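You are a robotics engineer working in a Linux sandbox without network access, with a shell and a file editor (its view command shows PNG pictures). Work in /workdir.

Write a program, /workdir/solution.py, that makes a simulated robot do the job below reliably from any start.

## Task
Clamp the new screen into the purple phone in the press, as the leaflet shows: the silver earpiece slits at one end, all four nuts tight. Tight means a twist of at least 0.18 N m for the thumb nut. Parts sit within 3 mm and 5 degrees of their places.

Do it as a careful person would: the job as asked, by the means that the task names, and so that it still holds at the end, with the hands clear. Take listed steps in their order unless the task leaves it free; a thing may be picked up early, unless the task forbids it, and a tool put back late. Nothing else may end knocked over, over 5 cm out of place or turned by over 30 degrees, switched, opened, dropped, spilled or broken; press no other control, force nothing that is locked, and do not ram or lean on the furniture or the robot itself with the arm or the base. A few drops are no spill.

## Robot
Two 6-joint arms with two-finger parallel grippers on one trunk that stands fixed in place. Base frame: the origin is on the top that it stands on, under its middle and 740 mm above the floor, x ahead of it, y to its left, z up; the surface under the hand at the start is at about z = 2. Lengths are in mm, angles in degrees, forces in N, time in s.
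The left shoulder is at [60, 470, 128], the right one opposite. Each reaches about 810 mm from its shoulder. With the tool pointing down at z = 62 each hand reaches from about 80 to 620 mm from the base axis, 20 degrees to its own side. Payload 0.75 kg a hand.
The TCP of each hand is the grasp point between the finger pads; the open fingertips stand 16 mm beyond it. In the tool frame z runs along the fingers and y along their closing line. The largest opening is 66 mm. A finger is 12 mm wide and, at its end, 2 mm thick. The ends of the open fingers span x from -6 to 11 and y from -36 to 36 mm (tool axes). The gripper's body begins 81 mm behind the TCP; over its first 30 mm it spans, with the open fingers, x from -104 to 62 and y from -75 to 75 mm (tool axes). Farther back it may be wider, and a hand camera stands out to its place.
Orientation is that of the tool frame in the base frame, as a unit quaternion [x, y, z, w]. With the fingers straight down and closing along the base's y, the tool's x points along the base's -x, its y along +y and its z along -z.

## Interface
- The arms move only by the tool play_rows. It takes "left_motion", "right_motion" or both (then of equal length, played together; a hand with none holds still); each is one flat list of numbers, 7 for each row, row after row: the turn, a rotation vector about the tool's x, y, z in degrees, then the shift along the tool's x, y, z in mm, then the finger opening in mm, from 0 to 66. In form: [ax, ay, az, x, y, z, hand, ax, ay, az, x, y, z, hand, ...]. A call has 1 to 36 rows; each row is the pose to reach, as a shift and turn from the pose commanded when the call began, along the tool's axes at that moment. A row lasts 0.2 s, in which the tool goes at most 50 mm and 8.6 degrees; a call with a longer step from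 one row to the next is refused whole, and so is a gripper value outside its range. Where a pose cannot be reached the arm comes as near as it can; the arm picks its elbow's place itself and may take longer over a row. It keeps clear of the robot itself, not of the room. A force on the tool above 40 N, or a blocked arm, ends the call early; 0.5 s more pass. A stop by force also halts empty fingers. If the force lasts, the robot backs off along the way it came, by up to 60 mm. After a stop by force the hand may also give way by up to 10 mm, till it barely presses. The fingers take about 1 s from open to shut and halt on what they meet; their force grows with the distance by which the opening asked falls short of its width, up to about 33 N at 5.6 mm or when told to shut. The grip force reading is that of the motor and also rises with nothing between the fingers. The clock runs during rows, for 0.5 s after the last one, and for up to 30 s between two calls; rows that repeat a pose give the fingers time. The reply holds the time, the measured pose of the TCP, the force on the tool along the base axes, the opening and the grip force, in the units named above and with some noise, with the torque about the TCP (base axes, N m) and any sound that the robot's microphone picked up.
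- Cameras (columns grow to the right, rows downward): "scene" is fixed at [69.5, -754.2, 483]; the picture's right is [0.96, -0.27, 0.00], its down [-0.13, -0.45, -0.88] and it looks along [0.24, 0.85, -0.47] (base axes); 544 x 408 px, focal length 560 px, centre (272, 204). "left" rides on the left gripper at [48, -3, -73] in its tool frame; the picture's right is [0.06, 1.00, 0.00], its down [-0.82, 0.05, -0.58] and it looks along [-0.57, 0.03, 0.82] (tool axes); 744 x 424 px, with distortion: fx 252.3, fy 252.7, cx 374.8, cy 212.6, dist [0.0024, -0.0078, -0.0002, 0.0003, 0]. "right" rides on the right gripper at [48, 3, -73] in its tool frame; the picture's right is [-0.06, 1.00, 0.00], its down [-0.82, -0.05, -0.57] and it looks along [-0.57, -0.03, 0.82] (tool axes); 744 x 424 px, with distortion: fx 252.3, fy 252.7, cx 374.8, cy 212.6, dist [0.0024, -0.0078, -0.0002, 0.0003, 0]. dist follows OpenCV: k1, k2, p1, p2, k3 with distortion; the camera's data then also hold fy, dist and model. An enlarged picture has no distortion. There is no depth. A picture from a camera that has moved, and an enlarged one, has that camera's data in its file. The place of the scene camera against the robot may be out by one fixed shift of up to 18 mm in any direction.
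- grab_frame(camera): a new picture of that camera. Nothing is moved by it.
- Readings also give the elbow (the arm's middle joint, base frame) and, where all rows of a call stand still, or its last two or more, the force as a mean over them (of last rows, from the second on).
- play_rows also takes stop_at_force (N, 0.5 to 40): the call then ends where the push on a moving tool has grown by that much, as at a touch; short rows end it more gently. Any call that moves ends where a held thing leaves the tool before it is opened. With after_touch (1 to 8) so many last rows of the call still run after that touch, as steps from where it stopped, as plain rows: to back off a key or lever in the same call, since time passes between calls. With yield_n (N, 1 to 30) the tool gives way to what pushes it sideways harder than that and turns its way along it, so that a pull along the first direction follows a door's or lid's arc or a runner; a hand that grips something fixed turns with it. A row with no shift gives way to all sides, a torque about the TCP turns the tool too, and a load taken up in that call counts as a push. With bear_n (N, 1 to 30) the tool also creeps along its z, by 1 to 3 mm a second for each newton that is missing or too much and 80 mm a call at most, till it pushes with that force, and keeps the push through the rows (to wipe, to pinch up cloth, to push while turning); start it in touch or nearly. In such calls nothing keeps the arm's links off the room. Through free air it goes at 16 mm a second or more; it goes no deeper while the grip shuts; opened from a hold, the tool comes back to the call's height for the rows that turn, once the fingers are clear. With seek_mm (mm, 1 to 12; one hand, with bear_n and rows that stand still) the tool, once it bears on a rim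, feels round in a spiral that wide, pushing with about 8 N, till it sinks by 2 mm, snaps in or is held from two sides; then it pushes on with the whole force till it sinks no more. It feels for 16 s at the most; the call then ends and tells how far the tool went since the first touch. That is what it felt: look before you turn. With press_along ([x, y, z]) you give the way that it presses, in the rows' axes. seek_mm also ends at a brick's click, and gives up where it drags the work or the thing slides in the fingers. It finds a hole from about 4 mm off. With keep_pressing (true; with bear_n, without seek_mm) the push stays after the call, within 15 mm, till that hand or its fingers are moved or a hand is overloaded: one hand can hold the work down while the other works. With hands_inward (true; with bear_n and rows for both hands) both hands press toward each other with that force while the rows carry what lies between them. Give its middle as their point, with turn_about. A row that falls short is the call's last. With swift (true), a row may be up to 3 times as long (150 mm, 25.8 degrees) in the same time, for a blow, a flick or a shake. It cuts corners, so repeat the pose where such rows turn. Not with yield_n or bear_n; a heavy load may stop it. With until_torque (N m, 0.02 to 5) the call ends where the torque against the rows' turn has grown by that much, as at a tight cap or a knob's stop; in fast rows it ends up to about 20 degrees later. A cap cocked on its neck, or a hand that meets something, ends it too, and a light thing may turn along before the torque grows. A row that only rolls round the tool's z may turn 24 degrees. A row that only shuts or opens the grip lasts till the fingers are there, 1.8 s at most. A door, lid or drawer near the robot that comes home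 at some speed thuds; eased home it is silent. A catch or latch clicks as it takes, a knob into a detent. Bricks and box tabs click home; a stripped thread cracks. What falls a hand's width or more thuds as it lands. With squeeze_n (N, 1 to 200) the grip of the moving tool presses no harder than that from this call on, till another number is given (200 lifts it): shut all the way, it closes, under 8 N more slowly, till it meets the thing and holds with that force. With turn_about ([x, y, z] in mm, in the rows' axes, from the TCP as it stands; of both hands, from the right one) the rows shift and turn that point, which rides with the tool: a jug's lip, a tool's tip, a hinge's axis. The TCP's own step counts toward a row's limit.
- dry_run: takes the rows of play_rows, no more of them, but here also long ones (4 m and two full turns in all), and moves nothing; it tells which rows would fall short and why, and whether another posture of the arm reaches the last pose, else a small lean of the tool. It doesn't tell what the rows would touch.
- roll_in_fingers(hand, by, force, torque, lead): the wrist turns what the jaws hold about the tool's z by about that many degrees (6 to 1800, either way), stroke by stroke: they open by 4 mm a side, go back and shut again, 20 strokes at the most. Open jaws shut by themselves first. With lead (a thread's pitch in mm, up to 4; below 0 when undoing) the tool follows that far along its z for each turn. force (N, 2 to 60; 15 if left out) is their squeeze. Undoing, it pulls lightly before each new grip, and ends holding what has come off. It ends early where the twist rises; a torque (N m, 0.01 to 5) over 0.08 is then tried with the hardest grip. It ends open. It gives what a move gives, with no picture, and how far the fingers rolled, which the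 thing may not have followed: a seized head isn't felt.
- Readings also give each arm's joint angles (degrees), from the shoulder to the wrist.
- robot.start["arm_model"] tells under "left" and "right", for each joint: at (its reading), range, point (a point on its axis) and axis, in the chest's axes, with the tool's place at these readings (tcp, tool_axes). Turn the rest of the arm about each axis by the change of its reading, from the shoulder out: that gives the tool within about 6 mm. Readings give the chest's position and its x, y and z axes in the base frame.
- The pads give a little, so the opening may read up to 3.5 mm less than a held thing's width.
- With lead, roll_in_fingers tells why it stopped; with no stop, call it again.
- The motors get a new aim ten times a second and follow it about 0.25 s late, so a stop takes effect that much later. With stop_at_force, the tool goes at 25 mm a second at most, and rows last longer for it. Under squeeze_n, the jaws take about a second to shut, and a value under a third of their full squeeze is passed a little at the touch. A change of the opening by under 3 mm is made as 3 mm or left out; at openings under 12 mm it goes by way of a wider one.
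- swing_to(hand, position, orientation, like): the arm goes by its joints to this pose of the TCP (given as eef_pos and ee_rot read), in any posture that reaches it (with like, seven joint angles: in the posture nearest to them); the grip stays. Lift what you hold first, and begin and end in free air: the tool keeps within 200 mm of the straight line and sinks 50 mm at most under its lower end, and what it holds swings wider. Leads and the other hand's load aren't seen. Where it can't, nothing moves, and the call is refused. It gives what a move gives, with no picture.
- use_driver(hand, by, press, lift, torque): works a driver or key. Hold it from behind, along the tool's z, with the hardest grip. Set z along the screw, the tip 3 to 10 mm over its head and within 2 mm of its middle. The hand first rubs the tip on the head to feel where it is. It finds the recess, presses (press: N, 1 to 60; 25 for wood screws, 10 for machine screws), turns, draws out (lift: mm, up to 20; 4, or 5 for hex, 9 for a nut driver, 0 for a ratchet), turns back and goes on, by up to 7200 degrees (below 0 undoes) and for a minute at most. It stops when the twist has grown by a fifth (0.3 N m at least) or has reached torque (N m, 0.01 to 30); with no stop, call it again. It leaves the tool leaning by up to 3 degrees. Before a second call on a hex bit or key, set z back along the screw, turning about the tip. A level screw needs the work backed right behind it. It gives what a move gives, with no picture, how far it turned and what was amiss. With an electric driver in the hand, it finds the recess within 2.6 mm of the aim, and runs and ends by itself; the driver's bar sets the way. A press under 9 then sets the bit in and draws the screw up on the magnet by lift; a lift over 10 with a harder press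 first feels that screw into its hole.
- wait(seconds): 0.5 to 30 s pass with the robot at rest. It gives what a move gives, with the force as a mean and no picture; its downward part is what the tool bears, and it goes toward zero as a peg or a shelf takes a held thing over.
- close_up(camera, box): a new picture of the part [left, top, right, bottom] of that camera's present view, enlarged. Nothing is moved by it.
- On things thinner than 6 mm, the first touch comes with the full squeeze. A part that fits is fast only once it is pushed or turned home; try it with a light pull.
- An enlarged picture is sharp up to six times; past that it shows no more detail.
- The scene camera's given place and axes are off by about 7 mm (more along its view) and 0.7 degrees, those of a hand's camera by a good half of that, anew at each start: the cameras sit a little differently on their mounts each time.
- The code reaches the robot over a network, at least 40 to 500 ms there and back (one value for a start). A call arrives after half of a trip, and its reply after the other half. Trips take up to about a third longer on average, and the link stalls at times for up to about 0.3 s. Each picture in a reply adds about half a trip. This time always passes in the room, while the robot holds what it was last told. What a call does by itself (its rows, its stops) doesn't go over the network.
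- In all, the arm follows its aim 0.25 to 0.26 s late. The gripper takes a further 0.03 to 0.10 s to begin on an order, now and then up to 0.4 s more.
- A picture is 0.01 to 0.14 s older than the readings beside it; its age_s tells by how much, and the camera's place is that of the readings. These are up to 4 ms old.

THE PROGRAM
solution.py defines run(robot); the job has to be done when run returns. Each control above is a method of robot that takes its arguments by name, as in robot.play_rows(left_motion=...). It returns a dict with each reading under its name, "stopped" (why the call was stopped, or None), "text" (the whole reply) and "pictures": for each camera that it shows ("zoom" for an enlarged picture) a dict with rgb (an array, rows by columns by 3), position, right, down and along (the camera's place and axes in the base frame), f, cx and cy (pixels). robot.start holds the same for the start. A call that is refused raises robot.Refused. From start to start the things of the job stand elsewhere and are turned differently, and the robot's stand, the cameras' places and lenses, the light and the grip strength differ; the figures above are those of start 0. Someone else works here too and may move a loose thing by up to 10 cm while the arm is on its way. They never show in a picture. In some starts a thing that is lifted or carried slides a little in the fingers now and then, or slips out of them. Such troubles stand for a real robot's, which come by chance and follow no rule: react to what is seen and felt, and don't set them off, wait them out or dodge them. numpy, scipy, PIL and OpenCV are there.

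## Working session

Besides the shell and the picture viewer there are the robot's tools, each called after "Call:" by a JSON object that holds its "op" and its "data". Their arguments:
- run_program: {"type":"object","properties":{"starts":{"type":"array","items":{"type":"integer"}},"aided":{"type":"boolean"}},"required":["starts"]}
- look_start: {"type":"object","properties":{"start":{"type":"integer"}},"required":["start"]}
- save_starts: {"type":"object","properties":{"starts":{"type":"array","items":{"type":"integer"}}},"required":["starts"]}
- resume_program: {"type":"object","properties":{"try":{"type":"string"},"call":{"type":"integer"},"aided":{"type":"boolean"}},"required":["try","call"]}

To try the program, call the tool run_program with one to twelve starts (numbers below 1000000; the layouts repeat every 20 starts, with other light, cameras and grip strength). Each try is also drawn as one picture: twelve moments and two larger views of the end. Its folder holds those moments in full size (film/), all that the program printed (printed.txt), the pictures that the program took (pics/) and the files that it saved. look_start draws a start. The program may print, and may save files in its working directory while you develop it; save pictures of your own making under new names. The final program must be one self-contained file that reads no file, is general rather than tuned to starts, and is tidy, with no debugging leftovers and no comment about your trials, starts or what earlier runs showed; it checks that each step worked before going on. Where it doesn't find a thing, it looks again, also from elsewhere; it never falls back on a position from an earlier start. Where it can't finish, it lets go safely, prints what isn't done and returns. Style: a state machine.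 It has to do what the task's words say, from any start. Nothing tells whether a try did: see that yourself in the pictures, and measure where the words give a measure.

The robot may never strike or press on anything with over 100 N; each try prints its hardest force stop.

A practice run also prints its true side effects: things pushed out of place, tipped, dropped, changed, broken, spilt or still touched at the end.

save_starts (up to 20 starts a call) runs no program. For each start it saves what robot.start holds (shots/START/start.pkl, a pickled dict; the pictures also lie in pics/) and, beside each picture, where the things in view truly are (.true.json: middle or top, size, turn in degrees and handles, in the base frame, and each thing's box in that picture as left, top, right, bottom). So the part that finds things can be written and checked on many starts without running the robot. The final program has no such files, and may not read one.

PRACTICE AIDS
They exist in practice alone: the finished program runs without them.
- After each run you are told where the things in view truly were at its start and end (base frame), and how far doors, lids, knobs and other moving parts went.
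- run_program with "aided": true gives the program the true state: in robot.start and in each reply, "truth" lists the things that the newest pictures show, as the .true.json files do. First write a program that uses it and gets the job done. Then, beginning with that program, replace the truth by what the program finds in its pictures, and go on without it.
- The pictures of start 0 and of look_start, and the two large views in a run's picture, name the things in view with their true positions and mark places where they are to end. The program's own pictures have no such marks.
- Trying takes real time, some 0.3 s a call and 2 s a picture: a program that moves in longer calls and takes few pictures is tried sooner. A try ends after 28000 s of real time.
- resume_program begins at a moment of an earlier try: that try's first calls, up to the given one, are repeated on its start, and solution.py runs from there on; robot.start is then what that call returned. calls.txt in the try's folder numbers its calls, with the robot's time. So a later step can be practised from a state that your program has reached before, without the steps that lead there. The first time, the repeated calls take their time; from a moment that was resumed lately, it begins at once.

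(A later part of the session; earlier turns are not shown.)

Call:
{"op": "run_program", "data": {"starts": [35,39,40,41,42,43,44,45,46,47,48,49]}}

```text
start 35: the program ran to its end; ended at 1350 s after 733 calls; force stops 0; side effects: none; picture: runs/032_start35/film.png
truly, at the start (base frame, mm): corner stop middle [115.0, 254.0, 8.0], turned 63.0 degrees; corner stop middle [103.0, 142.0, 7.0], turned -137.0 degrees; corner stop middle [169.0, 223.0, 8.0], turned -14.0 degrees; corner stop middle [106.0, -13.0, 7.0], turned -12.0 degrees; base pad middle [320.0, 152.0, 12.0], turned -90.0 degrees; glued phone body middle [352.0, 308.0, 6.0], turned -108.0 degrees; new screen middle [320.0, 8.0, 10.0], turned -90.0 degrees; top pad middle [337.0, -189.0, 6.0], turned -78.0 degrees; pressure plate middle [169.0, -183.0, 20.0], turned 34.0 degrees; nylon spacer middle [141.0, 360.0, 7.0], turned -11.0 degrees; nylon spacer middle [386.0, 179.0, 7.0], turned 143.0 degrees; nylon spacer middle [179.0, 319.0, 7.0], turned -114.0 degrees; nylon spacer middle [221.0, 258.0, 7.0], turned -112.0 degrees; thumb nut middle [394.0, 129.0, 9.0], turned -114.0 degrees; thumb nut middle [385.0, 56.0, 9.0], turned -103.0 degrees; thumb nut middle [379.0, -38.0, 9.0], turned -92.0 degrees
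truly, at the end (base frame, mm): corner stop middle [232.0, 144.0, 24.0], turned 4.0 degrees; corner stop middle [232.0, 16.0, 24.0], turned -90.0 degrees; corner stop middle [169.0, 15.0, 24.0], turned -180.0 degrees; corner stop middle [169.0, 144.0, 24.0], turned 90.0 degrees; base pad middle [201.0, 79.0, 21.0], turned -90.0 degrees; glued phone body middle [201.0, 80.0, 27.0], turned -91.0 degrees; new screen middle [201.0, 80.0, 30.0], turned -91.0 degrees; top pad middle [200.0, 81.0, 35.0], turned -90.0 degrees; pressure plate middle [201.0, 80.0, 57.0], turned 90.0 degrees; nylon spacer middle [154.0, 48.0, 54.0], turned 51.0 degrees; nylon spacer middle [246.0, 112.0, 54.0], turned 127.0 degrees; nylon spacer middle [155.0, 112.0, 54.0], turned -129.0 degrees; nylon spacer middle [246.0, 48.0, 54.0], turned 83.0 degrees; thumb nut middle [154.0, 112.0, 72.0], turned -37.0 degrees; thumb nut middle [353.0, 72.0, 14.0], turned -171.0 degrees; thumb nut middle [154.0, 48.0, 72.0], turned -97.0 degrees
[487] Setback in bring: the left arm was stopped: stopped in row 7 (left hand): the held thing left the tool; the commanded pose is now the measured one
[491] The thumb nut is not where it should be.
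[509] The thumb nut is not where it should be.
[567] Setback in insert: the thumb nut does not go in
[616] Setback in insert: the thumb nut does not go in
[633] Setback in insert: the thumb nut does not go in
[655] The thumb nut is not where it should be.
[674] The thumb nut is not where it should be.
[733] Not done: 1 x thumb nut to place, 4 x thumb nut to tighten.
calls 733 sim 1350 real 2044 cpu 79

start 39: the program ran to its end; ended at 1741 s after 984 calls; force stops 0; side effects: none; picture: runs/032_start39/film.png
truly, at the start (base frame, mm): corner stop middle [397.0, 278.0, 8.0], turned -1.0 degrees; corner stop middle [384.0, 121.0, 8.0], turned -173.0 degrees; corner stop middle [253.0, 349.0, 7.0], turned -116.0 degrees; corner stop middle [162.0, 185.0, 8.0], turned 93.0 degrees; base pad middle [320.0, 102.0, 12.0], turned -90.0 degrees; glued phone body middle [293.0, 250.0, 6.0], turned -88.0 degrees; new screen middle [320.0, -42.0, 10.0], turned -90.0 degrees; top pad middle [270.0, -256.0, 6.0], turned -86.0 degrees; pressure plate middle [119.0, -220.0, 20.0], turned 91.0 degrees; nylon spacer middle [197.0, 326.0, 7.0], turned 9.0 degrees; nylon spacer middle [219.0, 285.0, 7.0], turned -100.0 degrees; nylon spacer middle [410.0, 69.0, 7.0], turned 113.0 degrees; nylon spacer middle [127.0, -105.0, 7.0], turned 105.0 degrees; thumb nut middle [394.0, 21.0, 9.0], turned -79.0 degrees; thumb nut middle [297.0, -159.0, 9.0], turned -117.0 degrees; thumb nut middle [333.0, -237.0, 9.0], turned 76.0 degrees
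truly, at the end (base frame, mm): corner stop middle [168.0, -35.0, 24.0], turned 180.0 degrees; corner stop middle [232.0, 94.0, 24.0], turned 2.0 degrees; corner stop middle [232.0, -34.0, 24.0], turned -93.0 degrees; corner stop middle [168.0, 95.0, 24.0], turned 90.0 degrees; glued phone body middle [202.0, 30.0, 27.0], turned -90.0 degrees; new screen middle [201.0, 31.0, 30.0], turned -90.0 degrees; top pad middle [201.0, 30.0, 35.0], turned -90.0 degrees; pressure plate middle [200.0, 30.0, 57.0], turned 90.0 degrees; nylon spacer middle [246.0, 62.0, 54.0], turned -46.0 degrees; nylon spacer middle [246.0, -1.0, 54.0], turned -97.0 degrees; nylon spacer middle [153.0, -2.0, 54.0], turned 63.0 degrees; thumb nut middle [246.0, 62.0, 66.0], turned -35.0 degrees; thumb nut middle [154.0, 62.0, 66.0], turned -101.0 degrees; thumb nut middle [154.0, -2.0, 66.0], turned -43.0 degrees; thumb nut middle [246.0, -2.0, 66.0], turned 133.0 degrees; dust brush middle [350.0, -418.0, 7.0], turned 0.0 degrees
[984] Done: the screen is clamped and all four nuts are tight.
calls 984 sim 1741 real 3619 cpu 40

start 40: the program ran to its end; ended at 1793 s after 956 calls; force stops 0; side effects: none; picture: runs/032_start40/film.png
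truly, at the start (base frame, mm): corner stop middle [361.0, 214.0, 8.0], turned -88.0 degrees; corner stop middle [437.0, 104.0, 8.0], turned 122.0 degrees; corner stop middle [480.0, 288.0, 7.0], turned -128.0 degrees; corner stop middle [276.0, 224.0, 8.0], turned 40.0 degrees; base pad middle [365.0, 111.0, 12.0], turned -88.0 degrees; glued phone body middle [344.0, 328.0, 6.0], turned -96.0 degrees; new screen middle [369.0, -32.0, 10.0], turned -88.0 degrees; top pad middle [419.0, -248.0, 6.0], turned 160.0 degrees; pressure plate middle [175.0, -229.0, 20.0], turned -68.0 degrees; nylon spacer middle [444.0, 154.0, 7.0], turned 106.0 degrees; nylon spacer middle [221.0, 287.0, 7.0], turned -163.0 degrees; nylon spacer middle [244.0, -113.0, 7.0], turned -107.0 degrees; nylon spacer middle [321.0, -198.0, 7.0], turned -167.0 degrees; thumb nut middle [457.0, 49.0, 9.0], turned -97.0 degrees; thumb nut middle [460.0, -8.0, 9.0], turned -85.0 degrees; thumb nut middle [448.0, -65.0, 9.0], turned -121.0 degrees
truly, at the end (base frame, mm): corner stop middle [219.0, 95.0, 24.0], turned 90.0 degrees; corner stop middle [218.0, -34.0, 24.0], turned 179.0 degrees; corner stop middle [281.0, -34.0, 24.0], turned -91.0 degrees; corner stop middle [281.0, 94.0, 24.0], turned 0.0 degrees; base pad middle [250.0, 30.0, 20.0], turned -90.0 degrees; glued phone body middle [250.0, 30.0, 27.0], turned -90.0 degrees; new screen middle [251.0, 30.0, 30.0], turned -90.0 degrees; top pad middle [250.0, 30.0, 35.0], turned -90.0 degrees; pressure plate middle [250.0, 30.0, 57.0], turned -90.0 degrees; nylon spacer middle [296.0, 62.0, 54.0], turned 125.0 degrees; nylon spacer middle [204.0, -2.0, 54.0], turned -98.0 degrees; nylon spacer middle [296.0, -3.0, 54.0], turned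 -98.0 degrees; thumb nut middle [296.0, 62.0, 66.0], turned -82.0 degrees; thumb nut middle [204.0, 62.0, 66.0], turned -143.0 degrees; thumb nut middle [204.0, -2.0, 66.0], turned 69.0 degrees; thumb nut middle [296.0, -2.0, 66.0], turned 11.0 degrees
[956] Done: the screen is clamped and all four nuts are tight.
calls 956 sim 1793 real 3705 cpu 37

start 41: the program ran to its end; ended at 1790 s after 947 calls; force stops 0; side effects: none; picture: runs/032_start41/film.png
truly, at the start (base frame, mm): corner stop middle [401.0, 170.0, 8.0], turned 142.0 degrees; corner stop middle [116.0, 225.0, 8.0], turned 64.0 degrees; corner stop middle [231.0, 228.0, 8.0], turned -11.0 degrees; corner stop middle [172.0, 273.0, 8.0], turned -92.0 degrees; base pad middle [320.0, 102.0, 12.0], turned -90.0 degrees; glued phone body middle [308.0, 258.0, 6.0], turned -96.0 degrees; new screen middle [315.0, -41.0, 10.0], turned -90.0 degrees; top pad middle [283.0, -244.0, 6.0], turned -82.0 degrees; pressure plate middle [157.0, -213.0, 20.0], turned 105.0 degrees; nylon spacer middle [401.0, 7.0, 7.0], turned 16.0 degrees; nylon spacer middle [171.0, 226.0, 7.0], turned -106.0 degrees; nylon spacer middle [215.0, 178.0, 7.0], turned 154.0 degrees; nylon spacer middle [373.0, 241.0, 7.0], turned 36.0 degrees; thumb nut middle [399.0, 79.0, 9.0], turned -95.0 degrees; thumb nut middle [257.0, -142.0, 9.0], turned -86.0 degrees; thumb nut middle [393.0, -66.0, 9.0], turned -103.0 degrees
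truly, at the end (base frame, mm): corner stop middle [168.0, -34.0, 24.0], turned -180.0 degrees; corner stop middle [168.0, 95.0, 24.0], turned 90.0 degrees; corner stop middle [231.0, 94.0, 24.0], turned 0.0 degrees; corner stop middle [232.0, -35.0, 24.0], turned -90.0 degrees; glued phone body middle [200.0, 30.0, 27.0], turned -90.0 degrees; new screen middle [201.0, 30.0, 30.0], turned -90.0 degrees; top pad middle [200.0, 31.0, 35.0], turned -90.0 degrees; pressure plate middle [200.0, 30.0, 57.0], turned 90.0 degrees; nylon spacer middle [246.0, -2.0, 54.0], turned -64.0 degrees; nylon spacer middle [155.0, -2.0, 54.0], turned -1.0 degrees; nylon spacer middle [246.0, 62.0, 54.0], turned -83.0 degrees; thumb nut middle [246.0, 62.0, 66.0], turned -104.0 degrees; thumb nut middle [246.0, -2.0, 66.0], turned -43.0 degrees; thumb nut middle [154.0, -2.0, 66.0], turned 177.0 degrees; thumb nut middle [154.0, 62.0, 66.0], turned 58.0 degrees; dust brush middle [350.0, -418.0, 7.0], turned 0.0 degrees
[947] Done: the screen is clamped and all four nuts are tight.
calls 947 sim 1789 real 3822 cpu 39

start 42: the program ran to its end; ended at 1549 s after 923 calls; force stops 0; side effects: none; picture: runs/032_start42/film.png
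truly, at the start (base frame, mm): corner stop middle [234.0, 175.0, 8.0], turned -46.0 degrees; corner stop middle [178.0, 213.0, 8.0], turned 15.0 degrees; corner stop middle [291.0, 187.0, 8.0], turned -31.0 degrees; corner stop middle [226.0, 279.0, 8.0], turned -154.0 degrees; base pad middle [370.0, 102.0, 12.0], turned -90.0 degrees; glued phone body middle [355.0, 252.0, 6.0], turned -90.0 degrees; new screen middle [370.0, -42.0, 10.0], turned -90.0 degrees; top pad middle [370.0, -185.0, 6.0], turned -90.0 degrees; pressure plate middle [226.0, -248.0, 20.0], turned 41.0 degrees; nylon spacer middle [275.0, 294.0, 7.0], turned -141.0 degrees; nylon spacer middle [428.0, 158.0, 7.0], turned 115.0 degrees; nylon spacer middle [440.0, 224.0, 7.0], turned -173.0 degrees; nylon spacer middle [415.0, 338.0, 7.0], turned -163.0 degrees; thumb nut middle [439.0, 37.0, 9.0], turned 131.0 degrees; thumb nut middle [449.0, -29.0, 9.0], turned -35.0 degrees; thumb nut middle [434.0, -178.0, 9.0], turned -71.0 degrees
truly, at the end (base frame, mm): corner stop middle [281.0, -34.0, 24.0], turned -89.0 degrees; corner stop middle [218.0, 94.0, 24.0], turned 90.0 degrees; corner stop middle [281.0, 94.0, 24.0], turned 0.0 degrees; corner stop middle [219.0, -35.0, 24.0], turned -180.0 degrees; base pad middle [250.0, 30.0, 20.0], turned -90.0 degrees; glued phone body middle [250.0, 29.0, 27.0], turned -90.0 degrees; new screen middle [250.0, 30.0, 30.0], turned -90.0 degrees; top pad middle [250.0, 29.0, 35.0], turned -90.0 degrees; pressure plate middle [250.0, 30.0, 57.0], turned 90.0 degrees; nylon spacer middle [205.0, 61.0, 54.0], turned -134.0 degrees; nylon spacer middle [204.0, -2.0, 54.0], turned -138.0 degrees; nylon spacer middle [295.0, -2.0, 54.0], turned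 60.0 degrees; nylon spacer middle [296.0, 63.0, 54.0], turned 106.0 degrees; thumb nut middle [296.0, 62.0, 66.0], turned 56.0 degrees; thumb nut middle [204.0, 62.0, 66.0], turned -90.0 degrees; thumb nut middle [204.0, -2.0, 66.0], turned 76.0 degrees
[465] Setback in grasp: the right arm was stopped: stopped in row 6 (right hand): the held thing left the tool; the commanded pose is now the measured one
[469] The thumb nut is not where it should be.
[499] Setback in insert: the thumb nut does not go in
[923] Done: the screen is clamped and all four nuts are tight.
calls 923 sim 1549 real 3249 cpu 42

start 43: the program ran to its end; ended at 1688 s after 1031 calls; force stops 0; side effects: none; picture: runs/032_start43/film.png
truly, at the start (base frame, mm): corner stop middle [328.0, 293.0, 8.0], turned 89.0 degrees; corner stop middle [190.0, 284.0, 8.0], turned -52.0 degrees; corner stop middle [229.0, 447.0, 7.0], turned 94.0 degrees; corner stop middle [206.0, 363.0, 8.0], turned 140.0 degrees; base pad middle [370.0, 202.0, 12.0], turned -90.0 degrees; glued phone body middle [428.0, 436.0, 6.0], turned 100.0 degrees; new screen middle [374.0, 51.0, 10.0], turned -89.0 degrees; top pad middle [430.0, -185.0, 6.0], turned 143.0 degrees; pressure plate middle [241.0, -147.0, 20.0], turned -13.0 degrees; nylon spacer middle [254.0, 392.0, 7.0], turned 173.0 degrees; nylon spacer middle [431.0, 205.0, 7.0], turned 163.0 degrees; nylon spacer middle [260.0, 322.0, 7.0], turned -76.0 degrees; nylon spacer middle [286.0, 263.0, 7.0], turned 3.0 degrees; thumb nut middle [461.0, 86.0, 9.0], turned -92.0 degrees; thumb nut middle [324.0, -42.0, 9.0], turned -87.0 degrees; thumb nut middle [454.0, -17.0, 9.0], turned -84.0 degrees
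truly, at the end (base frame, mm): corner stop middle [281.0, 195.0, 24.0], turned 0.0 degrees; corner stop middle [219.0, 66.0, 24.0], turned -180.0 degrees; corner stop middle [282.0, 65.0, 24.0], turned -90.0 degrees; corner stop middle [219.0, 195.0, 24.0], turned 89.0 degrees; base pad middle [250.0, 130.0, 20.0], turned -90.0 degrees; glued phone body middle [250.0, 130.0, 27.0], turned -90.0 degrees; new screen middle [250.0, 130.0, 30.0], turned -90.0 degrees; top pad middle [250.0, 130.0, 35.0], turned -90.0 degrees; pressure plate middle [249.0, 130.0, 57.0], turned -90.0 degrees; nylon spacer middle [296.0, 99.0, 54.0], turned -4.0 degrees; nylon spacer middle [205.0, 162.0, 54.0], turned -169.0 degrees; nylon spacer middle [296.0, 161.0, 54.0], turned -88.0 degrees; thumb nut middle [296.0, 98.0, 66.0], turned 161.0 degrees; thumb nut middle [296.0, 162.0, 66.0], turned 153.0 degrees; thumb nut middle [204.0, 98.0, 66.0], turned -91.0 degrees; thumb nut middle [204.0, 162.0, 66.0], turned -111.0 degrees
[244] Setback in align: the left arm was stopped: stopped in row 1 (left hand): the held thing left the tool; the commanded pose is now the measured one
[248] The screen is not where it should be.
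[536] Setback in insert: the thumb nut does not go in
[1031] Done: the screen is clamped and all four nuts are tight.
calls 1031 sim 1688 real 3768 cpu 46

start 44: the program ran to its end; ended at 1941 s after 1157 calls; force stops 0; side effects: none; picture: runs/032_start44/film.png
truly, at the start (base frame, mm): corner stop middle [170.0, -82.0, 8.0], turned 51.0 degrees; corner stop middle [154.0, 323.0, 8.0], turned 61.0 degrees; corner stop middle [177.0, 265.0, 8.0], turned 50.0 degrees; corner stop middle [212.0, 365.0, 8.0], turned 105.0 degrees; base pad middle [317.0, 158.0, 12.0], turned -86.0 degrees; glued phone body middle [317.0, 334.0, 6.0], turned -75.0 degrees; new screen middle [320.0, 8.0, 10.0], turned -90.0 degrees; top pad middle [423.0, -210.0, 6.0], turned 156.0 degrees; pressure plate middle [175.0, -199.0, 20.0], turned 105.0 degrees; nylon spacer middle [108.0, 236.0, 6.0], turned 44.0 degrees; nylon spacer middle [407.0, 365.0, 7.0], turned 160.0 degrees; nylon spacer middle [386.0, 164.0, 7.0], turned 23.0 degrees; nylon spacer middle [410.0, 212.0, 7.0], turned -157.0 degrees; thumb nut middle [401.0, 43.0, 9.0], turned -63.0 degrees; thumb nut middle [342.0, -91.0, 9.0], turned -99.0 degrees; thumb nut middle [379.0, -43.0, 9.0], turned -79.0 degrees
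truly, at the end (base frame, mm): corner stop middle [168.0, 15.0, 24.0], turned 179.0 degrees; corner stop middle [231.0, 15.0, 24.0], turned -90.0 degrees; corner stop middle [232.0, 144.0, 24.0], turned 2.0 degrees; corner stop middle [169.0, 144.0, 24.0], turned 90.0 degrees; base pad middle [201.0, 80.0, 20.0], turned -90.0 degrees; glued phone body middle [201.0, 79.0, 27.0], turned -90.0 degrees; new screen middle [201.0, 79.0, 30.0], turned -90.0 degrees; top pad middle [201.0, 79.0, 35.0], turned -90.0 degrees; pressure plate middle [200.0, 79.0, 57.0], turned 90.0 degrees; nylon spacer middle [246.0, 48.0, 54.0], turned -94.0 degrees; nylon spacer middle [154.0, 112.0, 54.0], turned 68.0 degrees; nylon spacer middle [246.0, 112.0, 54.0], turned -4.0 degrees; nylon spacer middle [154.0, 48.0, 54.0], turned 52.0 degrees; thumb nut middle [246.0, 112.0, 66.0], turned -175.0 degrees; thumb nut middle [246.0, 48.0, 66.0], turned -128.0 degrees; thumb nut middle [154.0, 48.0, 66.0], turned -127.0 degrees
[107] The corner stop is not where it should be.
[210] Setback in align: the left arm was stopped: stopped in row 4 (left hand): the held thing left the tool; the commanded pose is now the measured one
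[214] The base pad is not where it should be.
[223] The base pad does not sit well.
[497] Setback in insert: the thumb nut does not go in
[566] The thumb nut does not sit well.
[601] Setback in grasp: the right arm was stopped: stopped in row 6 (right hand): the held thing left the tool; the commanded pose is now the measured one
[605] The thumb nut is not where it should be.
[1157] Done: the screen is clamped and all four nuts are tight.
calls 1157 sim 1941 real 4351 cpu 56

start 45: the program ran to its end; ended at 1653 s after 957 calls; force stops 0; side effects: none; picture: runs/032_start45/film.png
truly, at the start (base frame, mm): corner stop middle [209.0, 170.0, 8.0], turned 90.0 degrees; corner stop middle [436.0, 254.0, 8.0], turned 171.0 degrees; corner stop middle [186.0, 282.0, 8.0], turned 50.0 degrees; corner stop middle [250.0, 249.0, 8.0], turned 22.0 degrees; base pad middle [370.0, 102.0, 12.0], turned -90.0 degrees; glued phone body middle [355.0, 252.0, 6.0], turned -90.0 degrees; new screen middle [370.0, -45.0, 10.0], turned -88.0 degrees; top pad middle [434.0, -250.0, 6.0], turned 163.0 degrees; pressure plate middle [218.0, -238.0, 20.0], turned 170.0 degrees; nylon spacer middle [262.0, 346.0, 6.0], turned 166.0 degrees; nylon spacer middle [258.0, 192.0, 7.0], turned 24.0 degrees; nylon spacer middle [156.0, 136.0, 6.0], turned 141.0 degrees; nylon spacer middle [434.0, 179.0, 7.0], turned -29.0 degrees; thumb nut middle [440.0, 106.0, 9.0], turned -98.0 degrees; thumb nut middle [334.0, -170.0, 9.0], turned -55.0 degrees; thumb nut middle [439.0, -116.0, 9.0], turned 86.0 degrees
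truly, at the end (base frame, mm): corner stop middle [219.0, 94.0, 24.0], turned 90.0 degrees; corner stop middle [219.0, -35.0, 24.0], turned -180.0 degrees; corner stop middle [282.0, -35.0, 24.0], turned -90.0 degrees; corner stop middle [282.0, 94.0, 24.0], turned 0.0 degrees; glued phone body middle [251.0, 29.0, 27.0], turned -90.0 degrees; new screen middle [251.0, 30.0, 30.0], turned -90.0 degrees; top pad middle [249.0, 30.0, 35.0], turned -90.0 degrees; pressure plate middle [250.0, 30.0, 57.0], turned -90.0 degrees; nylon spacer middle [296.0, 62.0, 54.0], turned 81.0 degrees; nylon spacer middle [295.0, -2.0, 54.0], turned -139.0 degrees; nylon spacer middle [204.0, -2.0, 54.0], turned -128.0 degrees; thumb nut middle [296.0, 62.0, 66.0], turned -116.0 degrees; thumb nut middle [296.0, -2.0, 66.0], turned -22.0 degrees; thumb nut middle [204.0, -2.0, 66.0], turned 25.0 degrees; thumb nut middle [204.0, 62.0, 66.0], turned 168.0 degrees; mist bottle middle [300.0, -365.0, 50.0], turned -90.0 degrees
[957] Done: the screen is clamped and all four nuts are tight.
calls 957 sim 1653 real 3490 cpu 38

start 46: the program ran to its end; ended at 48 s after 38 calls; force stops 0; side effects: none; picture: runs/032_start46/film.png
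truly, at the start (base frame, mm): corner stop middle [248.0, 238.0, 8.0], turned 2.0 degrees; corner stop middle [247.0, 337.0, 8.0], turned 14.0 degrees; corner stop middle [196.0, 401.0, 7.0], turned -159.0 degrees; corner stop middle [163.0, 350.0, 8.0], turned 7.0 degrees; base pad middle [367.0, 162.0, 12.0], turned -95.0 degrees; glued phone body middle [316.0, 319.0, 6.0], turned 84.0 degrees; new screen middle [370.0, -2.0, 10.0], turned -93.0 degrees; top pad middle [398.0, -154.0, 6.0], turned 89.0 degrees; pressure plate middle [182.0, -110.0, 20.0], turned 171.0 degrees; nylon spacer middle [176.0, 254.0, 7.0], turned 145.0 degrees; nylon spacer middle [388.0, 263.0, 7.0], turned -65.0 degrees; nylon spacer middle [158.0, 4.0, 6.0], turned -118.0 degrees; nylon spacer middle [441.0, 251.0, 7.0], turned -101.0 degrees; thumb nut middle [448.0, 127.0, 9.0], turned -76.0 degrees; thumb nut middle [454.0, 1.0, 9.0], turned -165.0 degrees; thumb nut middle [322.0, -135.0, 9.0], turned -80.0 degrees
truly, at the end (base frame, mm): corner stop middle [248.0, 238.0, 8.0], turned 2.0 degrees; corner stop middle [247.0, 337.0, 8.0], turned 14.0 degrees; corner stop middle [196.0, 401.0, 7.0], turned -159.0 degrees; corner stop middle [163.0, 350.0, 8.0], turned 7.0 degrees; base pad middle [367.0, 162.0, 12.0], turned -95.0 degrees; glued phone body middle [316.0, 319.0, 6.0], turned 84.0 degrees; new screen middle [370.0, -2.0, 10.0], turned -93.0 degrees; top pad middle [398.0, -154.0, 6.0], turned 89.0 degrees; pressure plate middle [182.0, -110.0, 20.0], turned 171.0 degrees; nylon spacer middle [176.0, 254.0, 7.0], turned 145.0 degrees; nylon spacer middle [388.0, 263.0, 7.0], turned -65.0 degrees; nylon spacer middle [158.0, 4.0, 6.0], turned -118.0 degrees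; nylon spacer middle [441.0, 251.0, 7.0], turned -101.0 degrees; thumb nut middle [448.0, 127.0, 9.0], turned -76.0 degrees; thumb nut middle [454.0, 1.0, 9.0], turned -165.0 degrees; thumb nut middle [322.0, -135.0, 9.0], turned -80.0 degrees
[14] Setback in prepare: the right camera does not show the fingers
[26] Setback in prepare: the right camera does not show the fingers
[38] Setback in prepare: the right camera does not show the fingers
[38] Not done: 4 x corner stop to place, 1 x base pad to place, 1 x phone to place, 1 x screen to place, 1 x top pad to place, 1 x pressure plate to place, 4 x spacer to place, 4 x thumb nut to place, 4 x thumb nut to tighten.
calls 38 sim 48 real 57 cpu 3

start 47: the program ran to its end; ended at 1610 s after 959 calls; force stops 0; side effects: none; picture: runs/032_start47/film.png
truly, at the start (base frame, mm): corner stop middle [116.0, 352.0, 8.0], turned 15.0 degrees; corner stop middle [248.0, 297.0, 8.0], turned -16.0 degrees; corner stop middle [125.0, 262.0, 8.0], turned 76.0 degrees; corner stop middle [357.0, 353.0, 8.0], turned -81.0 degrees; base pad middle [320.0, 202.0, 12.0], turned -90.0 degrees; glued phone body middle [266.0, 432.0, 6.0], turned -172.0 degrees; new screen middle [320.0, 58.0, 10.0], turned -90.0 degrees; top pad middle [416.0, -182.0, 6.0], turned 162.0 degrees; pressure plate middle [135.0, -100.0, 20.0], turned -18.0 degrees; nylon spacer middle [345.0, 307.0, 7.0], turned 3.0 degrees; nylon spacer middle [397.0, 400.0, 7.0], turned -21.0 degrees; nylon spacer middle [342.0, -109.0, 7.0], turned 100.0 degrees; nylon spacer middle [182.0, 328.0, 7.0], turned -16.0 degrees; thumb nut middle [390.0, 140.0, 9.0], turned -166.0 degrees; thumb nut middle [381.0, 85.0, 9.0], turned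 -21.0 degrees; thumb nut middle [405.0, -10.0, 9.0], turned -24.0 degrees
truly, at the end (base frame, mm): corner stop middle [231.0, 66.0, 24.0], turned -90.0 degrees; corner stop middle [231.0, 194.0, 24.0], turned 0.0 degrees; corner stop middle [168.0, 194.0, 24.0], turned 88.0 degrees; corner stop middle [168.0, 66.0, 24.0], turned 180.0 degrees; base pad middle [200.0, 129.0, 20.0], turned -90.0 degrees; glued phone body middle [199.0, 131.0, 27.0], turned -89.0 degrees; new screen middle [199.0, 131.0, 30.0], turned -89.0 degrees; top pad middle [200.0, 130.0, 35.0], turned -90.0 degrees; pressure plate middle [200.0, 130.0, 57.0], turned -90.0 degrees; nylon spacer middle [154.0, 99.0, 54.0], turned 154.0 degrees; nylon spacer middle [246.0, 99.0, 54.0], turned -174.0 degrees; thumb nut middle [154.0, 162.0, 66.0], turned -147.0 degrees; thumb nut middle [246.0, 98.0, 66.0], turned -147.0 degrees; thumb nut middle [246.0, 162.0, 66.0], turned 28.0 degrees; thumb nut middle [154.0, 98.0, 66.0], turned -61.0 degrees; lens cloth middle [306.0, -521.0, 20.0], its own corners [[214.0, -490.0, 6.0], [228.0, -569.0, 13.0], [384.0, -522.0, 3.0], [337.0, -416.0, 3.0]], 27% lying open
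[207] The phone is not where it should be.
[455] Setback in insert: the thumb nut does not go in
[959] Done: the screen is clamped and all four nuts are tight.
calls 959 sim 1610 real 3285 cpu 42

start 48: the program ran to its end; ended at 1548 s after 778 calls; force stops 0; side effects: none; picture: runs/032_start48/film.png
truly, at the start (base frame, mm): corner stop middle [479.0, 280.0, 7.0], turned -125.0 degrees; corner stop middle [162.0, 220.0, 8.0], turned -52.0 degrees; corner stop middle [290.0, 317.0, 8.0], turned -19.0 degrees; corner stop middle [257.0, 201.0, 8.0], turned 148.0 degrees; base pad middle [370.0, 102.0, 12.0], turned -90.0 degrees; glued phone body middle [380.0, 273.0, 6.0], turned -104.0 degrees; new screen middle [370.0, -42.0, 10.0], turned -90.0 degrees; top pad middle [352.0, -225.0, 6.0], turned 88.0 degrees; pressure plate middle [228.0, -243.0, 20.0], turned 76.0 degrees; nylon spacer middle [162.0, 328.0, 7.0], turned 122.0 degrees; nylon spacer middle [309.0, 164.0, 7.0], turned 114.0 degrees; nylon spacer middle [155.0, 112.0, 6.0], turned -159.0 degrees; nylon spacer middle [435.0, 147.0, 7.0], turned 100.0 degrees; thumb nut middle [454.0, 83.0, 9.0], turned 126.0 degrees; thumb nut middle [452.0, -37.0, 9.0], turned -79.0 degrees; thumb nut middle [458.0, -96.0, 9.0], turned -80.0 degrees
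truly, at the end (base frame, mm): corner stop middle [282.0, -34.0, 24.0], turned -90.0 degrees; corner stop middle [281.0, 94.0, 24.0], turned 0.0 degrees; corner stop middle [219.0, -34.0, 24.0], turned -180.0 degrees; corner stop middle [219.0, 94.0, 24.0], turned 90.0 degrees; glued phone body middle [250.0, 31.0, 27.0], turned -90.0 degrees; new screen middle [251.0, 31.0, 30.0], turned -90.0 degrees; top pad middle [250.0, 31.0, 35.0], turned 90.0 degrees; pressure plate middle [250.0, 31.0, 57.0], turned 90.0 degrees; nylon spacer middle [205.0, -2.0, 54.0], turned -148.0 degrees; nylon spacer middle [295.0, 62.0, 54.0], turned 83.0 degrees; nylon spacer middle [295.0, -1.0, 55.0], turned -45.0 degrees; thumb nut middle [340.0, -14.0, 14.0], turned -125.0 degrees; thumb nut middle [204.0, -2.0, 72.0], turned 173.0 degrees; thumb nut middle [204.0, 62.0, 72.0], turned 69.0 degrees; thumb nut middle [296.0, -2.0, 72.0], turned -83.0 degrees; mist bottle middle [300.0, -365.0, 50.0], turned -90.0 degrees
[179] Setback in align: the left arm was stopped: stopped in row 5 (left hand): the held thing left the tool; the commanded pose is now the measured one
[183] The corner stop is not where it should be.
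[445] Setback in grasp: the right arm was stopped: stopped in row 6 (right hand): the held thing left the tool; the commanded pose is now the measured one
[449] The thumb nut is not where it should be.
[486] Setback in bring: the left arm was stopped: stopped in row 10 (left hand): the held thing left the tool; the commanded pose is now the measured one
[490] The thumb nut is not where it should be.
[778] Not done: 1 x thumb nut to place, 4 x thumb nut to tighten.
calls 778 sim 1548 real 2085 cpu 168

start 49: the program ran to its end; ended at 1719 s after 990 calls; force stops 0; side effects: none; picture: runs/032_start49/film.png
truly, at the start (base frame, mm): corner stop middle [229.0, 214.0, 8.0], turned -9.0 degrees; corner stop middle [169.0, 230.0, 8.0], turned -170.0 degrees; corner stop middle [380.0, 309.0, 8.0], turned -59.0 degrees; corner stop middle [265.0, 278.0, 8.0], turned -111.0 degrees; base pad middle [370.0, 102.0, 12.0], turned -90.0 degrees; glued phone body middle [391.0, 220.0, 6.0], turned 1.0 degrees; new screen middle [369.0, -42.0, 10.0], turned -89.0 degrees; top pad middle [380.0, -205.0, 6.0], turned -94.0 degrees; pressure plate middle [155.0, -197.0, 19.0], turned -15.0 degrees; nylon spacer middle [323.0, 295.0, 7.0], turned 53.0 degrees; nylon spacer middle [169.0, 304.0, 7.0], turned -55.0 degrees; nylon spacer middle [432.0, 102.0, 7.0], turned -118.0 degrees; nylon spacer middle [428.0, 140.0, 7.0], turned 8.0 degrees; thumb nut middle [436.0, 16.0, 9.0], turned -97.0 degrees; thumb nut middle [427.0, -42.0, 9.0], turned -93.0 degrees; thumb nut middle [437.0, -93.0, 9.0], turned -95.0 degrees
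truly, at the end (base frame, mm): corner stop middle [281.0, 94.0, 24.0], turned 0.0 degrees; corner stop middle [219.0, 95.0, 24.0], turned 90.0 degrees; corner stop middle [281.0, -34.0, 24.0], turned -90.0 degrees; corner stop middle [219.0, -34.0, 24.0], turned -180.0 degrees; base pad middle [251.0, 30.0, 20.0], turned -90.0 degrees; glued phone body middle [250.0, 30.0, 27.0], turned -90.0 degrees; new screen middle [250.0, 30.0, 30.0], turned -90.0 degrees; top pad middle [250.0, 30.0, 35.0], turned -90.0 degrees; pressure plate middle [250.0, 30.0, 57.0], turned 90.0 degrees; nylon spacer middle [204.0, -1.0, 54.0], turned 28.0 degrees; nylon spacer middle [295.0, -2.0, 54.0], turned 172.0 degrees; thumb nut middle [296.0, 62.0, 66.0], turned 15.0 degrees; thumb nut middle [204.0, 62.0, 66.0], turned -150.0 degrees; thumb nut middle [296.0, -2.0, 66.0], turned -101.0 degrees; thumb nut middle [204.0, -2.0, 66.0], turned -162.0 degrees; mist bottle middle [300.0, -365.0, 50.0], turned -90.0 degrees
[431] Setback in insert: the thumb nut does not go in
[990] Done: the screen is clamped and all four nuts are tight.
calls 990 sim 1719 real 3631 cpu 39
```

```bash
cd /workdir; cut -c1-160 runs/032_start46/notes.txt | head -30; ls runs/032_start46/pics | head -30; cat src/c_vision.py
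```

```text
[0 0] STATE prepare
[2 4]   move l 11 to [360.8 470.5 235.7] dq [-0.3  0.9  8.  -0.1 -9.9 -0.2] miss [-0.1   0.6  -0.01  0.82  0.47 -2.3 ] F [0.8, 0.0, -1.9] w 66.0
[4 10]   move r 11 to [ 357.8 -472.5  240.3] dq [-64.  -51.4  65.5  -0.1 -15.5 -63.5] miss [-0.   -0.2  -0.1  -2.24 -2.5   2.3 ] F [-1.5, 0.0, -0.9] w 66.0
[5 11]   fingers (40,) {} w 40.0 grip 0.1
[7 13]   fingers (40,) {} w 40.0 grip 0.1
[9 14]   fingers (60,) {} w 60.1 grip 0.0
[11 16]   fingers (24,) {} w 24.0 grip 0.1
[13 18]   fingers (50,) {} w 49.9 grip 0.0
[14 18] PRINT Setback in prepare: the right camera does not show the fingers
[14 18] STATE recover
[14 18] STATE prepare
[15 22]   move l 11 to [359.8 470.3 237.7] dq [-0.2 -0.5  0.1  0.1 -0.  -0.2] miss [-0.    0.1  -0.1  -0.23  0.3  -0.3 ] F [0.3, 0.8, 0.2] w 40.0
[16 25]   move r 11 to [ 360.7 -470.6  236.1] dq [ 0.4  0.5 -0.  -0.2 -0.4  0.4] miss [ 0.2   0.3   0.01  0.71 -0.64 -1.9 ] F [4.2, -0.7, 1.2] w 49.9
[17 26]   fingers (40,) {} w 40.0 grip 0.2
[19 28]   fingers (40,) {} w 40.0 grip 0.0
[21 30]   fingers (60,) {} w 60.1 grip 0.0
[23 31]   fingers (24,) {} w 24.0 grip 0.1
[25 33]   fingers (50,) {} w 49.9 grip 0.0
[26 33] PRINT Setback in prepare: the right camera does not show the fingers
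[26 33] STATE recover
[26 33] STATE prepare
[27 36]   move l 11 to [360.7 470.2 238.8] dq [-0.1  0.  -0.1 -0.   0.  -0.2] miss [ 0.1  -0.3  -0.19  0.69  0.23  0.8 ] F [1.6, -0.5, 0.6] w 40.0
[28 40]   move r 11 to [ 359.7 -469.7  238.6] dq [ 0.3 -0.3 -0.  -0.4  0.   0.3] miss [ 0.   -0.1  -0.1  -0.27  0.3   0.6 ] F [0.3, 0.5, -0.9] w 49.9
[29 41]   fingers (40,) {} w 40.0 grip 0.1
[31 42]   fingers (40,) {} w 40.0 grip 0.1
[33 44]   fingers (60,) {} w 60.1 grip 0.2
[35 46]   fingers (24,) {} w 24.0 grip 0.1
[37 48]   fingers (50,) {} w 49.9 grip 0.2
[38 48] PRINT Setback in prepare: the right camera does not show the fingers
[38 48] STATE recover
000_left.json
000_left.png
000_right.json
000_right.png
000_scene.json
000_scene.png
008_zoom.json
008_zoom.png
010_zoom.json
010_zoom.png
012_zoom.json
012_zoom.png
014_zoom.json
014_zoom.png
017_zoom.json
017_zoom.png
022_zoom.json
022_zoom.png
024_zoom.json
024_zoom.png
026_zoom.json
026_zoom.png
029_zoom.json
029_zoom.png
031_zoom.json
031_zoom.png
036_zoom.json
036_zoom.png
039_zoom.json
039_zoom.png
# ---------------------------------------------------------------------------------------------
# Pictures, and fitting shapes to them
# ---------------------------------------------------------------------------------------------

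class Shot:
    """One picture, white-balanced and free of distortion, with the camera's pose in the world."""

    def __init__(self, picture, gain, camera):
        self.f, self.centre = picture['f'], np.array([picture['cx'], picture['cy']])
        rgb = picture['rgb']
        if picture.get('dist') is not None:
            lens = np.array([[self.f, 0, picture['cx']], [0, picture['fy'], picture['cy']], [0, 0, 1]])
            ideal = lens.copy()
            ideal[1, 1] = self.f
            rgb = cv2.undistort(rgb, lens, np.array(picture['dist'], float), None, ideal)
        self.image = cv2.GaussianBlur(rgb.astype(np.float32) * np.float32(gain), (0, 0), 0.7)
        self.size = np.array(rgb.shape[1::-1])
        self.camera = camera
        self.masked = np.zeros(rgb.shape[:2], np.uint8)
        self.solids = []

    @property
    def eye(self):
        return self.camera[:3, 3]

    def pixels(self, points):
        local = apply(inverse(self.camera), points)
        return self.f * local[..., :2] / np.maximum(local[..., 2:], 1.0) + self.centre

    def on_level(self, pixels, height):
        rays = np.c_[(np.atleast_2d(pixels) - self.centre) / self.f, np.ones(len(np.atleast_2d(pixels)))]
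        rays = rays @ self.camera[:3, :3].T
        return self.eye + rays * ((height - self.eye[2]) / np.minimum(rays[:, 2], -1e-3))[:, None]

    def mask(self, corners):
        cv2.fillPoly(self.masked, [np.round(np.clip(corners, -2e4, 2e4)).astype(np.int32)], 1)

    def shows(self, points, margin=4):
        """Which of the points lie in the picture, behind neither a finger nor a known solid."""
        pixels = self.pixels(points)
        shown = ((pixels >= margin) & (pixels < self.size - margin - 1)).all(1)
        column, row = np.round(np.clip(pixels, 0, self.size - 1)).astype(int).T
        return shown & (self.masked[row, column] == 0) & ~hidden(points, self.eye, self.solids)

    def colours(self, pixels):
        pixels = np.clip(pixels, -1e3, 1e4).astype(np.float32)
        grid = pixels.reshape(len(pixels), -1, 2)
        found = cv2.remap(self.image, grid[..., 0], grid[..., 1], cv2.INTER_LINEAR, borderMode=cv2.BORDER_REPLICATE)
        return found.reshape(*pixels.shape[:-1], 3)

    def from_above(self, middle, half, grain):
        """The level of `middle` seen from straight above, half cells of grain mm to each side of it.

        Returns the picture and which of its cells are known; columns follow x and rows follow y.
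        """
        cells = (np.arange(2 * half + 1) - half) * grain
        x, y = np.meshgrid(middle[0] + cells, middle[1] + cells)
        points = np.dstack([x, y, np.full_like(x, middle[2])])
        pixels = self.pixels(points).astype(np.float32).clip(-1e3, 1e4)
        span = grain * self.f / max(apply(inverse(self.camera), middle)[2], 50.0)
        source = cv2.GaussianBlur(self.image, (0, 0), 0.4 * span) if span > 1.5 else self.image
        view = cv2.remap(source, pixels[..., 0], pixels[..., 1], cv2.INTER_LINEAR, borderMode=cv2.BORDER_REPLICATE)
        unknown = cv2.remap(self.masked, pixels[..., 0], pixels[..., 1], cv2.INTER_NEAREST, borderValue=1)
        return view, (unknown == 0) & (apply(inverse(self.camera), points)[..., 2] > 1)


EDGE_CONTRAST = 12.0


def hidden(points, eye, solids):
    """Which points lie behind one of the convex solids, each given as (normals, offsets)."""
    result = np.zeros(len(points), bool)
    sight = eye - points
    start = points + 0.3 * unit(sight)
    for normals, offsets in solids:
        room, rate = offsets - start @ normals.T, sight @ normals.T
        reach = room / np.where(np.abs(rate) < 1e-9, 1e-9, rate)
        enter = np.where(rate < 0, reach, 0).max(1).clip(0)
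        leave = np.where(rate >= 0, reach, 1).min(1).clip(None, 1)
        result |= enter < leave
    return result


class Trace:
    """The edge points of a shape that a shot should show when the shape has a given pose."""

    def __init__(self, shot, shape, frame):
        eye = apply(inverse(frame), shot.eye)
        keep = shape.visible_from(eye)
        keep[keep] = shot.shows(apply(frame, shape.points[keep]))
        self.shot, self.points, self.line = shot, shape.points[keep], shape.line[keep]
        self.group, self.tint = shape.group[keep], shape.tint
        self.pixels = shot.pixels(apply(frame, self.points))
        along = unit(shot.pixels(apply(frame, self.points + 0.05 * shape.tangents[keep])) - self.pixels)
        self.normals = np.c_[along[:, 1], -along[:, 0]]

    def search(self, reach):
        """Looks across each edge point for the nearest clear edge or bright line."""
        count = len(self.points)
        self.offset, self.found = np.zeros(count), np.zeros(count, bool)
        if not count:
            return self
        steps = np.arange(-reach - 3, reach + 4)
        along = np.c_[-self.normals[:, 1], self.normals[:, 0]]
        across = self.pixels[:, None] + self.normals[:, None] * steps[:, None]
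        profile = sum(self.shot.colours(across + side * along[:, None]) for side in (-1.5, 0, 1.5)) / 3
        grey = profile.mean(2)
        response = np.where(self.line[:, None], 2 * grey[:, 2:-2] - grey[:, :-4] - grey[:, 4:],
                            np.linalg.norm(profile[:, 1:-3] - profile[:, 3:-1], axis=2)).clip(0)
        if self.tint:
            response *= self.tint(profile[:, 4:], profile[:, :-4]) | (self.group != 'top')[:, None]
        before, here, after = response[:, :-2], response[:, 1:-1], response[:, 2:]
        steps = steps[3:-3]
        merit = here / (here + 2 * EDGE_CONTRAST) * np.exp(-0.5 * (steps / (0.9 * reach)) ** 2)
        best = np.argmax(merit * ((here >= before) & (here >= after)), 1)
        a, b, c = (values[np.arange(count), best] for values in (before, here, after))
        self.offset = steps[best] + np.clip(0.5 * (a - c) / np.minimum(a - 2 * b + c, -1e-6), -1, 1)
        self.found = (b > 0.5 * EDGE_CONTRAST) & (b >= a) & (b >= c)
        return self

    def equations(self, frame):
        """Misfit in pixels of each found edge, and its change with a step of the frame."""
        shot, normals = self.shot, self.normals[self.found]
        arms = self.points[self.found] @ frame[:3, :3].T
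        local = apply(inverse(shot.camera), arms + frame[:3, 3])
        depth = np.maximum(local[:, 2:], 1.0)
        ideal = local[:, :2] / depth
        misfit = ((shot.f * ideal + shot.centre - self.pixels[self.found]) * normals).sum(1) - self.offset[self.found]
        slope = np.c_[normals, -(normals * ideal).sum(1)] * shot.f / depth @ shot.camera[:3, :3].T
        return misfit, np.c_[np.radians(np.cross(arms, slope)), slope]


class Fit:
    """A shape's pose refined on the edges in some shots; spread tells how far off the guess may be."""

    def __init__(self, shots, shape, guess, spread, start=None, reaches=(8, 4, 2)):
        self.frame = guess if start is None else start
        prior = np.diag(1 / np.asarray(spread, float) ** 2)
        for reach in reaches:
            traces = [Trace(shot, shape, self.frame).search(reach) for shot in shots]
            for sweep in range(4):
                misfit, slopes = (np.concatenate(part) for part in zip(*(t.equations(self.frame) for t in traces)))
                weight = 1 / (1 + (misfit / max(reach / (1.5 + sweep), 0.5)) ** 2) ** 2
                self.information = slopes.T @ (weight[:, None] * slopes)
                pull = slopes.T @ (weight * misfit) + prior @ gap_between(self.frame, guess)
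                self.frame = nudged(self.frame, -np.linalg.solve(self.information + prior, pull))
        traces = [Trace(shot, shape, self.frame).search(2) for shot in shots]
        self.good = np.concatenate([t.found & (np.abs(t.offset) < 1.0) for t in traces])
        self.group = np.concatenate([t.group for t in traces])
        self.count = int(self.good.sum())
        self.quality = self.count / max(len(self.good), 12)
        self.merit = self.count * self.quality
        self.spread = np.sqrt(np.diag(np.linalg.inv(self.information + prior)))

    def share(self, group):
        chosen = self.group == group
        return self.good[chosen].sum() / max(chosen.sum(), 1)


def match(shot, shape, guesses, radius, grain):
    """Slides each guessed pose level, by up to radius in steps of grain, to where its edges show best.

    Returns (score, pose) for each guess, the best first.
    """
    middle = apply(guesses[0], shape.middle)
    span = int(np.ceil(radius / grain))
    half = int(1.3 * shape.radius / grain) + span + 4
    view, known = shot.from_above(middle, half, grain)
    known = cv2.erode(known.astype(np.uint8), np.ones((3, 3), np.uint8))
    du, dv = (cv2.Sobel(view, cv2.CV_32F, *order) / 4 for order in ((1, 0), (0, 1)))
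    uu, vv, uv = (du * du).sum(2), (dv * dv).sum(2), (du * dv).sum(2)
    slopes = np.dstack([uu - vv, 2 * uv]) * (known / (uu + vv + EDGE_CONTRAST ** 2))[..., None]
    slopes, known = (np.lib.stride_tricks.sliding_window_view(a, (2 * span + 1,) * 2, (0, 1)) for a in (slopes, known))

    def on_level(points):
        sight = points - shot.eye
        return (shot.eye + sight * ((middle[2] - shot.eye[2]) / sight[:, 2:]))[:, :2]

    results = []
    for guess in guesses:
        keep = shape.visible_from(apply(inverse(guess), shot.eye)) & ~shape.line
        keep[keep] = ~hidden(apply(guess, shape.points[keep]), shot.eye, shot.solids)
        spots = on_level(apply(guess, shape.points[keep]))
        along = unit(on_level(apply(guess, shape.points[keep] + 0.05 * shape.tangents[keep])) - spots)
        column, row = (np.round((spots - middle[:2]) / grain).astype(int) + half - span).clip(0, 2 * (half - span)).T
        doubled = np.c_[along[:, 1] ** 2 - along[:, 0] ** 2, -2 * along[:, 0] * along[:, 1]].astype(np.float32)
        votes = np.einsum('nk,nkij->nij', doubled, slopes[row, column]).clip(0)
        scores = (votes ** 2).sum(0) / (0.7 * known[row, column].sum(0) + 0.3 * len(row) + 1)
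        best = np.unravel_index(np.argmax(scores), scores.shape)
        stretch = (apply(guess, shape.middle)[2] - shot.eye[2]) / (middle[2] - shot.eye[2])
        results.append((scores[best], flat(*((np.array(best[::-1]) - span) * grain * stretch)) @ guess))
    return sorted(results, key=lambda result: -result[0])
```

```bash
cd /workdir && cat dev/data.py dev/vv.py | head -80; python3 -c "
from PIL import Image
ims=[Image.open(f'runs/032_start46/pics/{n}.png').convert('RGB') for n in ('008_zoom','010_zoom','012_zoom','000_right')]
W,H=ims[0].size
o=Image.new('RGB',(2*W,2*H))
for i,im in enumerate(ims): o.paste(im,((i%2)*W,(i//2)*H))
o.save('tmp/a.png')"
```

```text
from lib import *
import io
def loadrun(run):
    run=glob.glob(f'/workdir/runs/{run}*')[0]; D=pickle.load(open(run+'/dev.pkl','rb')); D['dir']=run
    D['files']=sorted(glob.glob(f"{run}/pics/*.png"),key=lambda f:int(os.path.basename(f).split('_')[0]))[-len(D['shots']):]
    st=sorted(D['cps'],key=lambda k:k[0])
    for r,f in zip(D['shots'],D['files']):
        r['file']=f; r['state']=[k for k in st if k[0]<r['call']][-1] if any(k[0]<r['call'] for k in st) else (0,'none')
    return D
def getshot(rec):
    f=rec['file']; p=json.load(open(f.rsplit('.',1)[0]+'.json')); p['rgb']=cv2.imread(f)[:,:,::-1].copy()
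    s=Shot(p,rec['gain'],rec['camera']); s.masked=cv2.imdecode(rec['mask'],0); s.solids=rec.get('solids',[]); return s
KINDS={k.name:k for k in LEAFLET_ORDER}
class Up(pickle.Unpickler):
    def persistent_load(s,p): return None if p=='robot' else globals()[p[6:]] if p.startswith('class:') else KINDS[p[5:]]
def job_at(D,key): return Up(io.BytesIO(D['cps'][key])).load()
def best(rec,name):
    f=[f for f in rec['fits'] if f[0]==name]
    return max(f,key=lambda f:f[2]*f[3]) if f else None
"""vv.py RUN:call ... : sheet with best fits drawn"""
from data import *
SH={k.name:k.shape for k in LEAFLET_ORDER}; SH['press']=PRESS
ims=[];lab=[];C={}
for a in sys.argv[1:]:
    if ':' not in a: continue
    run,c=a.split(':'); D=C.setdefault(run,None) or loadrun(run); C[run]=D
    rec=next(r for r in D['shots'] if r['call']==int(c)); s=getshot(rec); B={n:best(rec,n) for n in {f[0] for f in rec['fits']} if n in SH}
    ims.append(np.clip(s.image,0,255).astype(np.uint8) if 'raw' in sys.argv else drawn(s,[(SH[n],b[1]) for n,b in B.items()])); lab.append(a[-9:]+' '+' '.join(f'{n} {b[2]:.2f}' for n,b in B.items()))
sheet(ims,'/workdir/tmp/a.png',min(2,len(ims)),lab)
```

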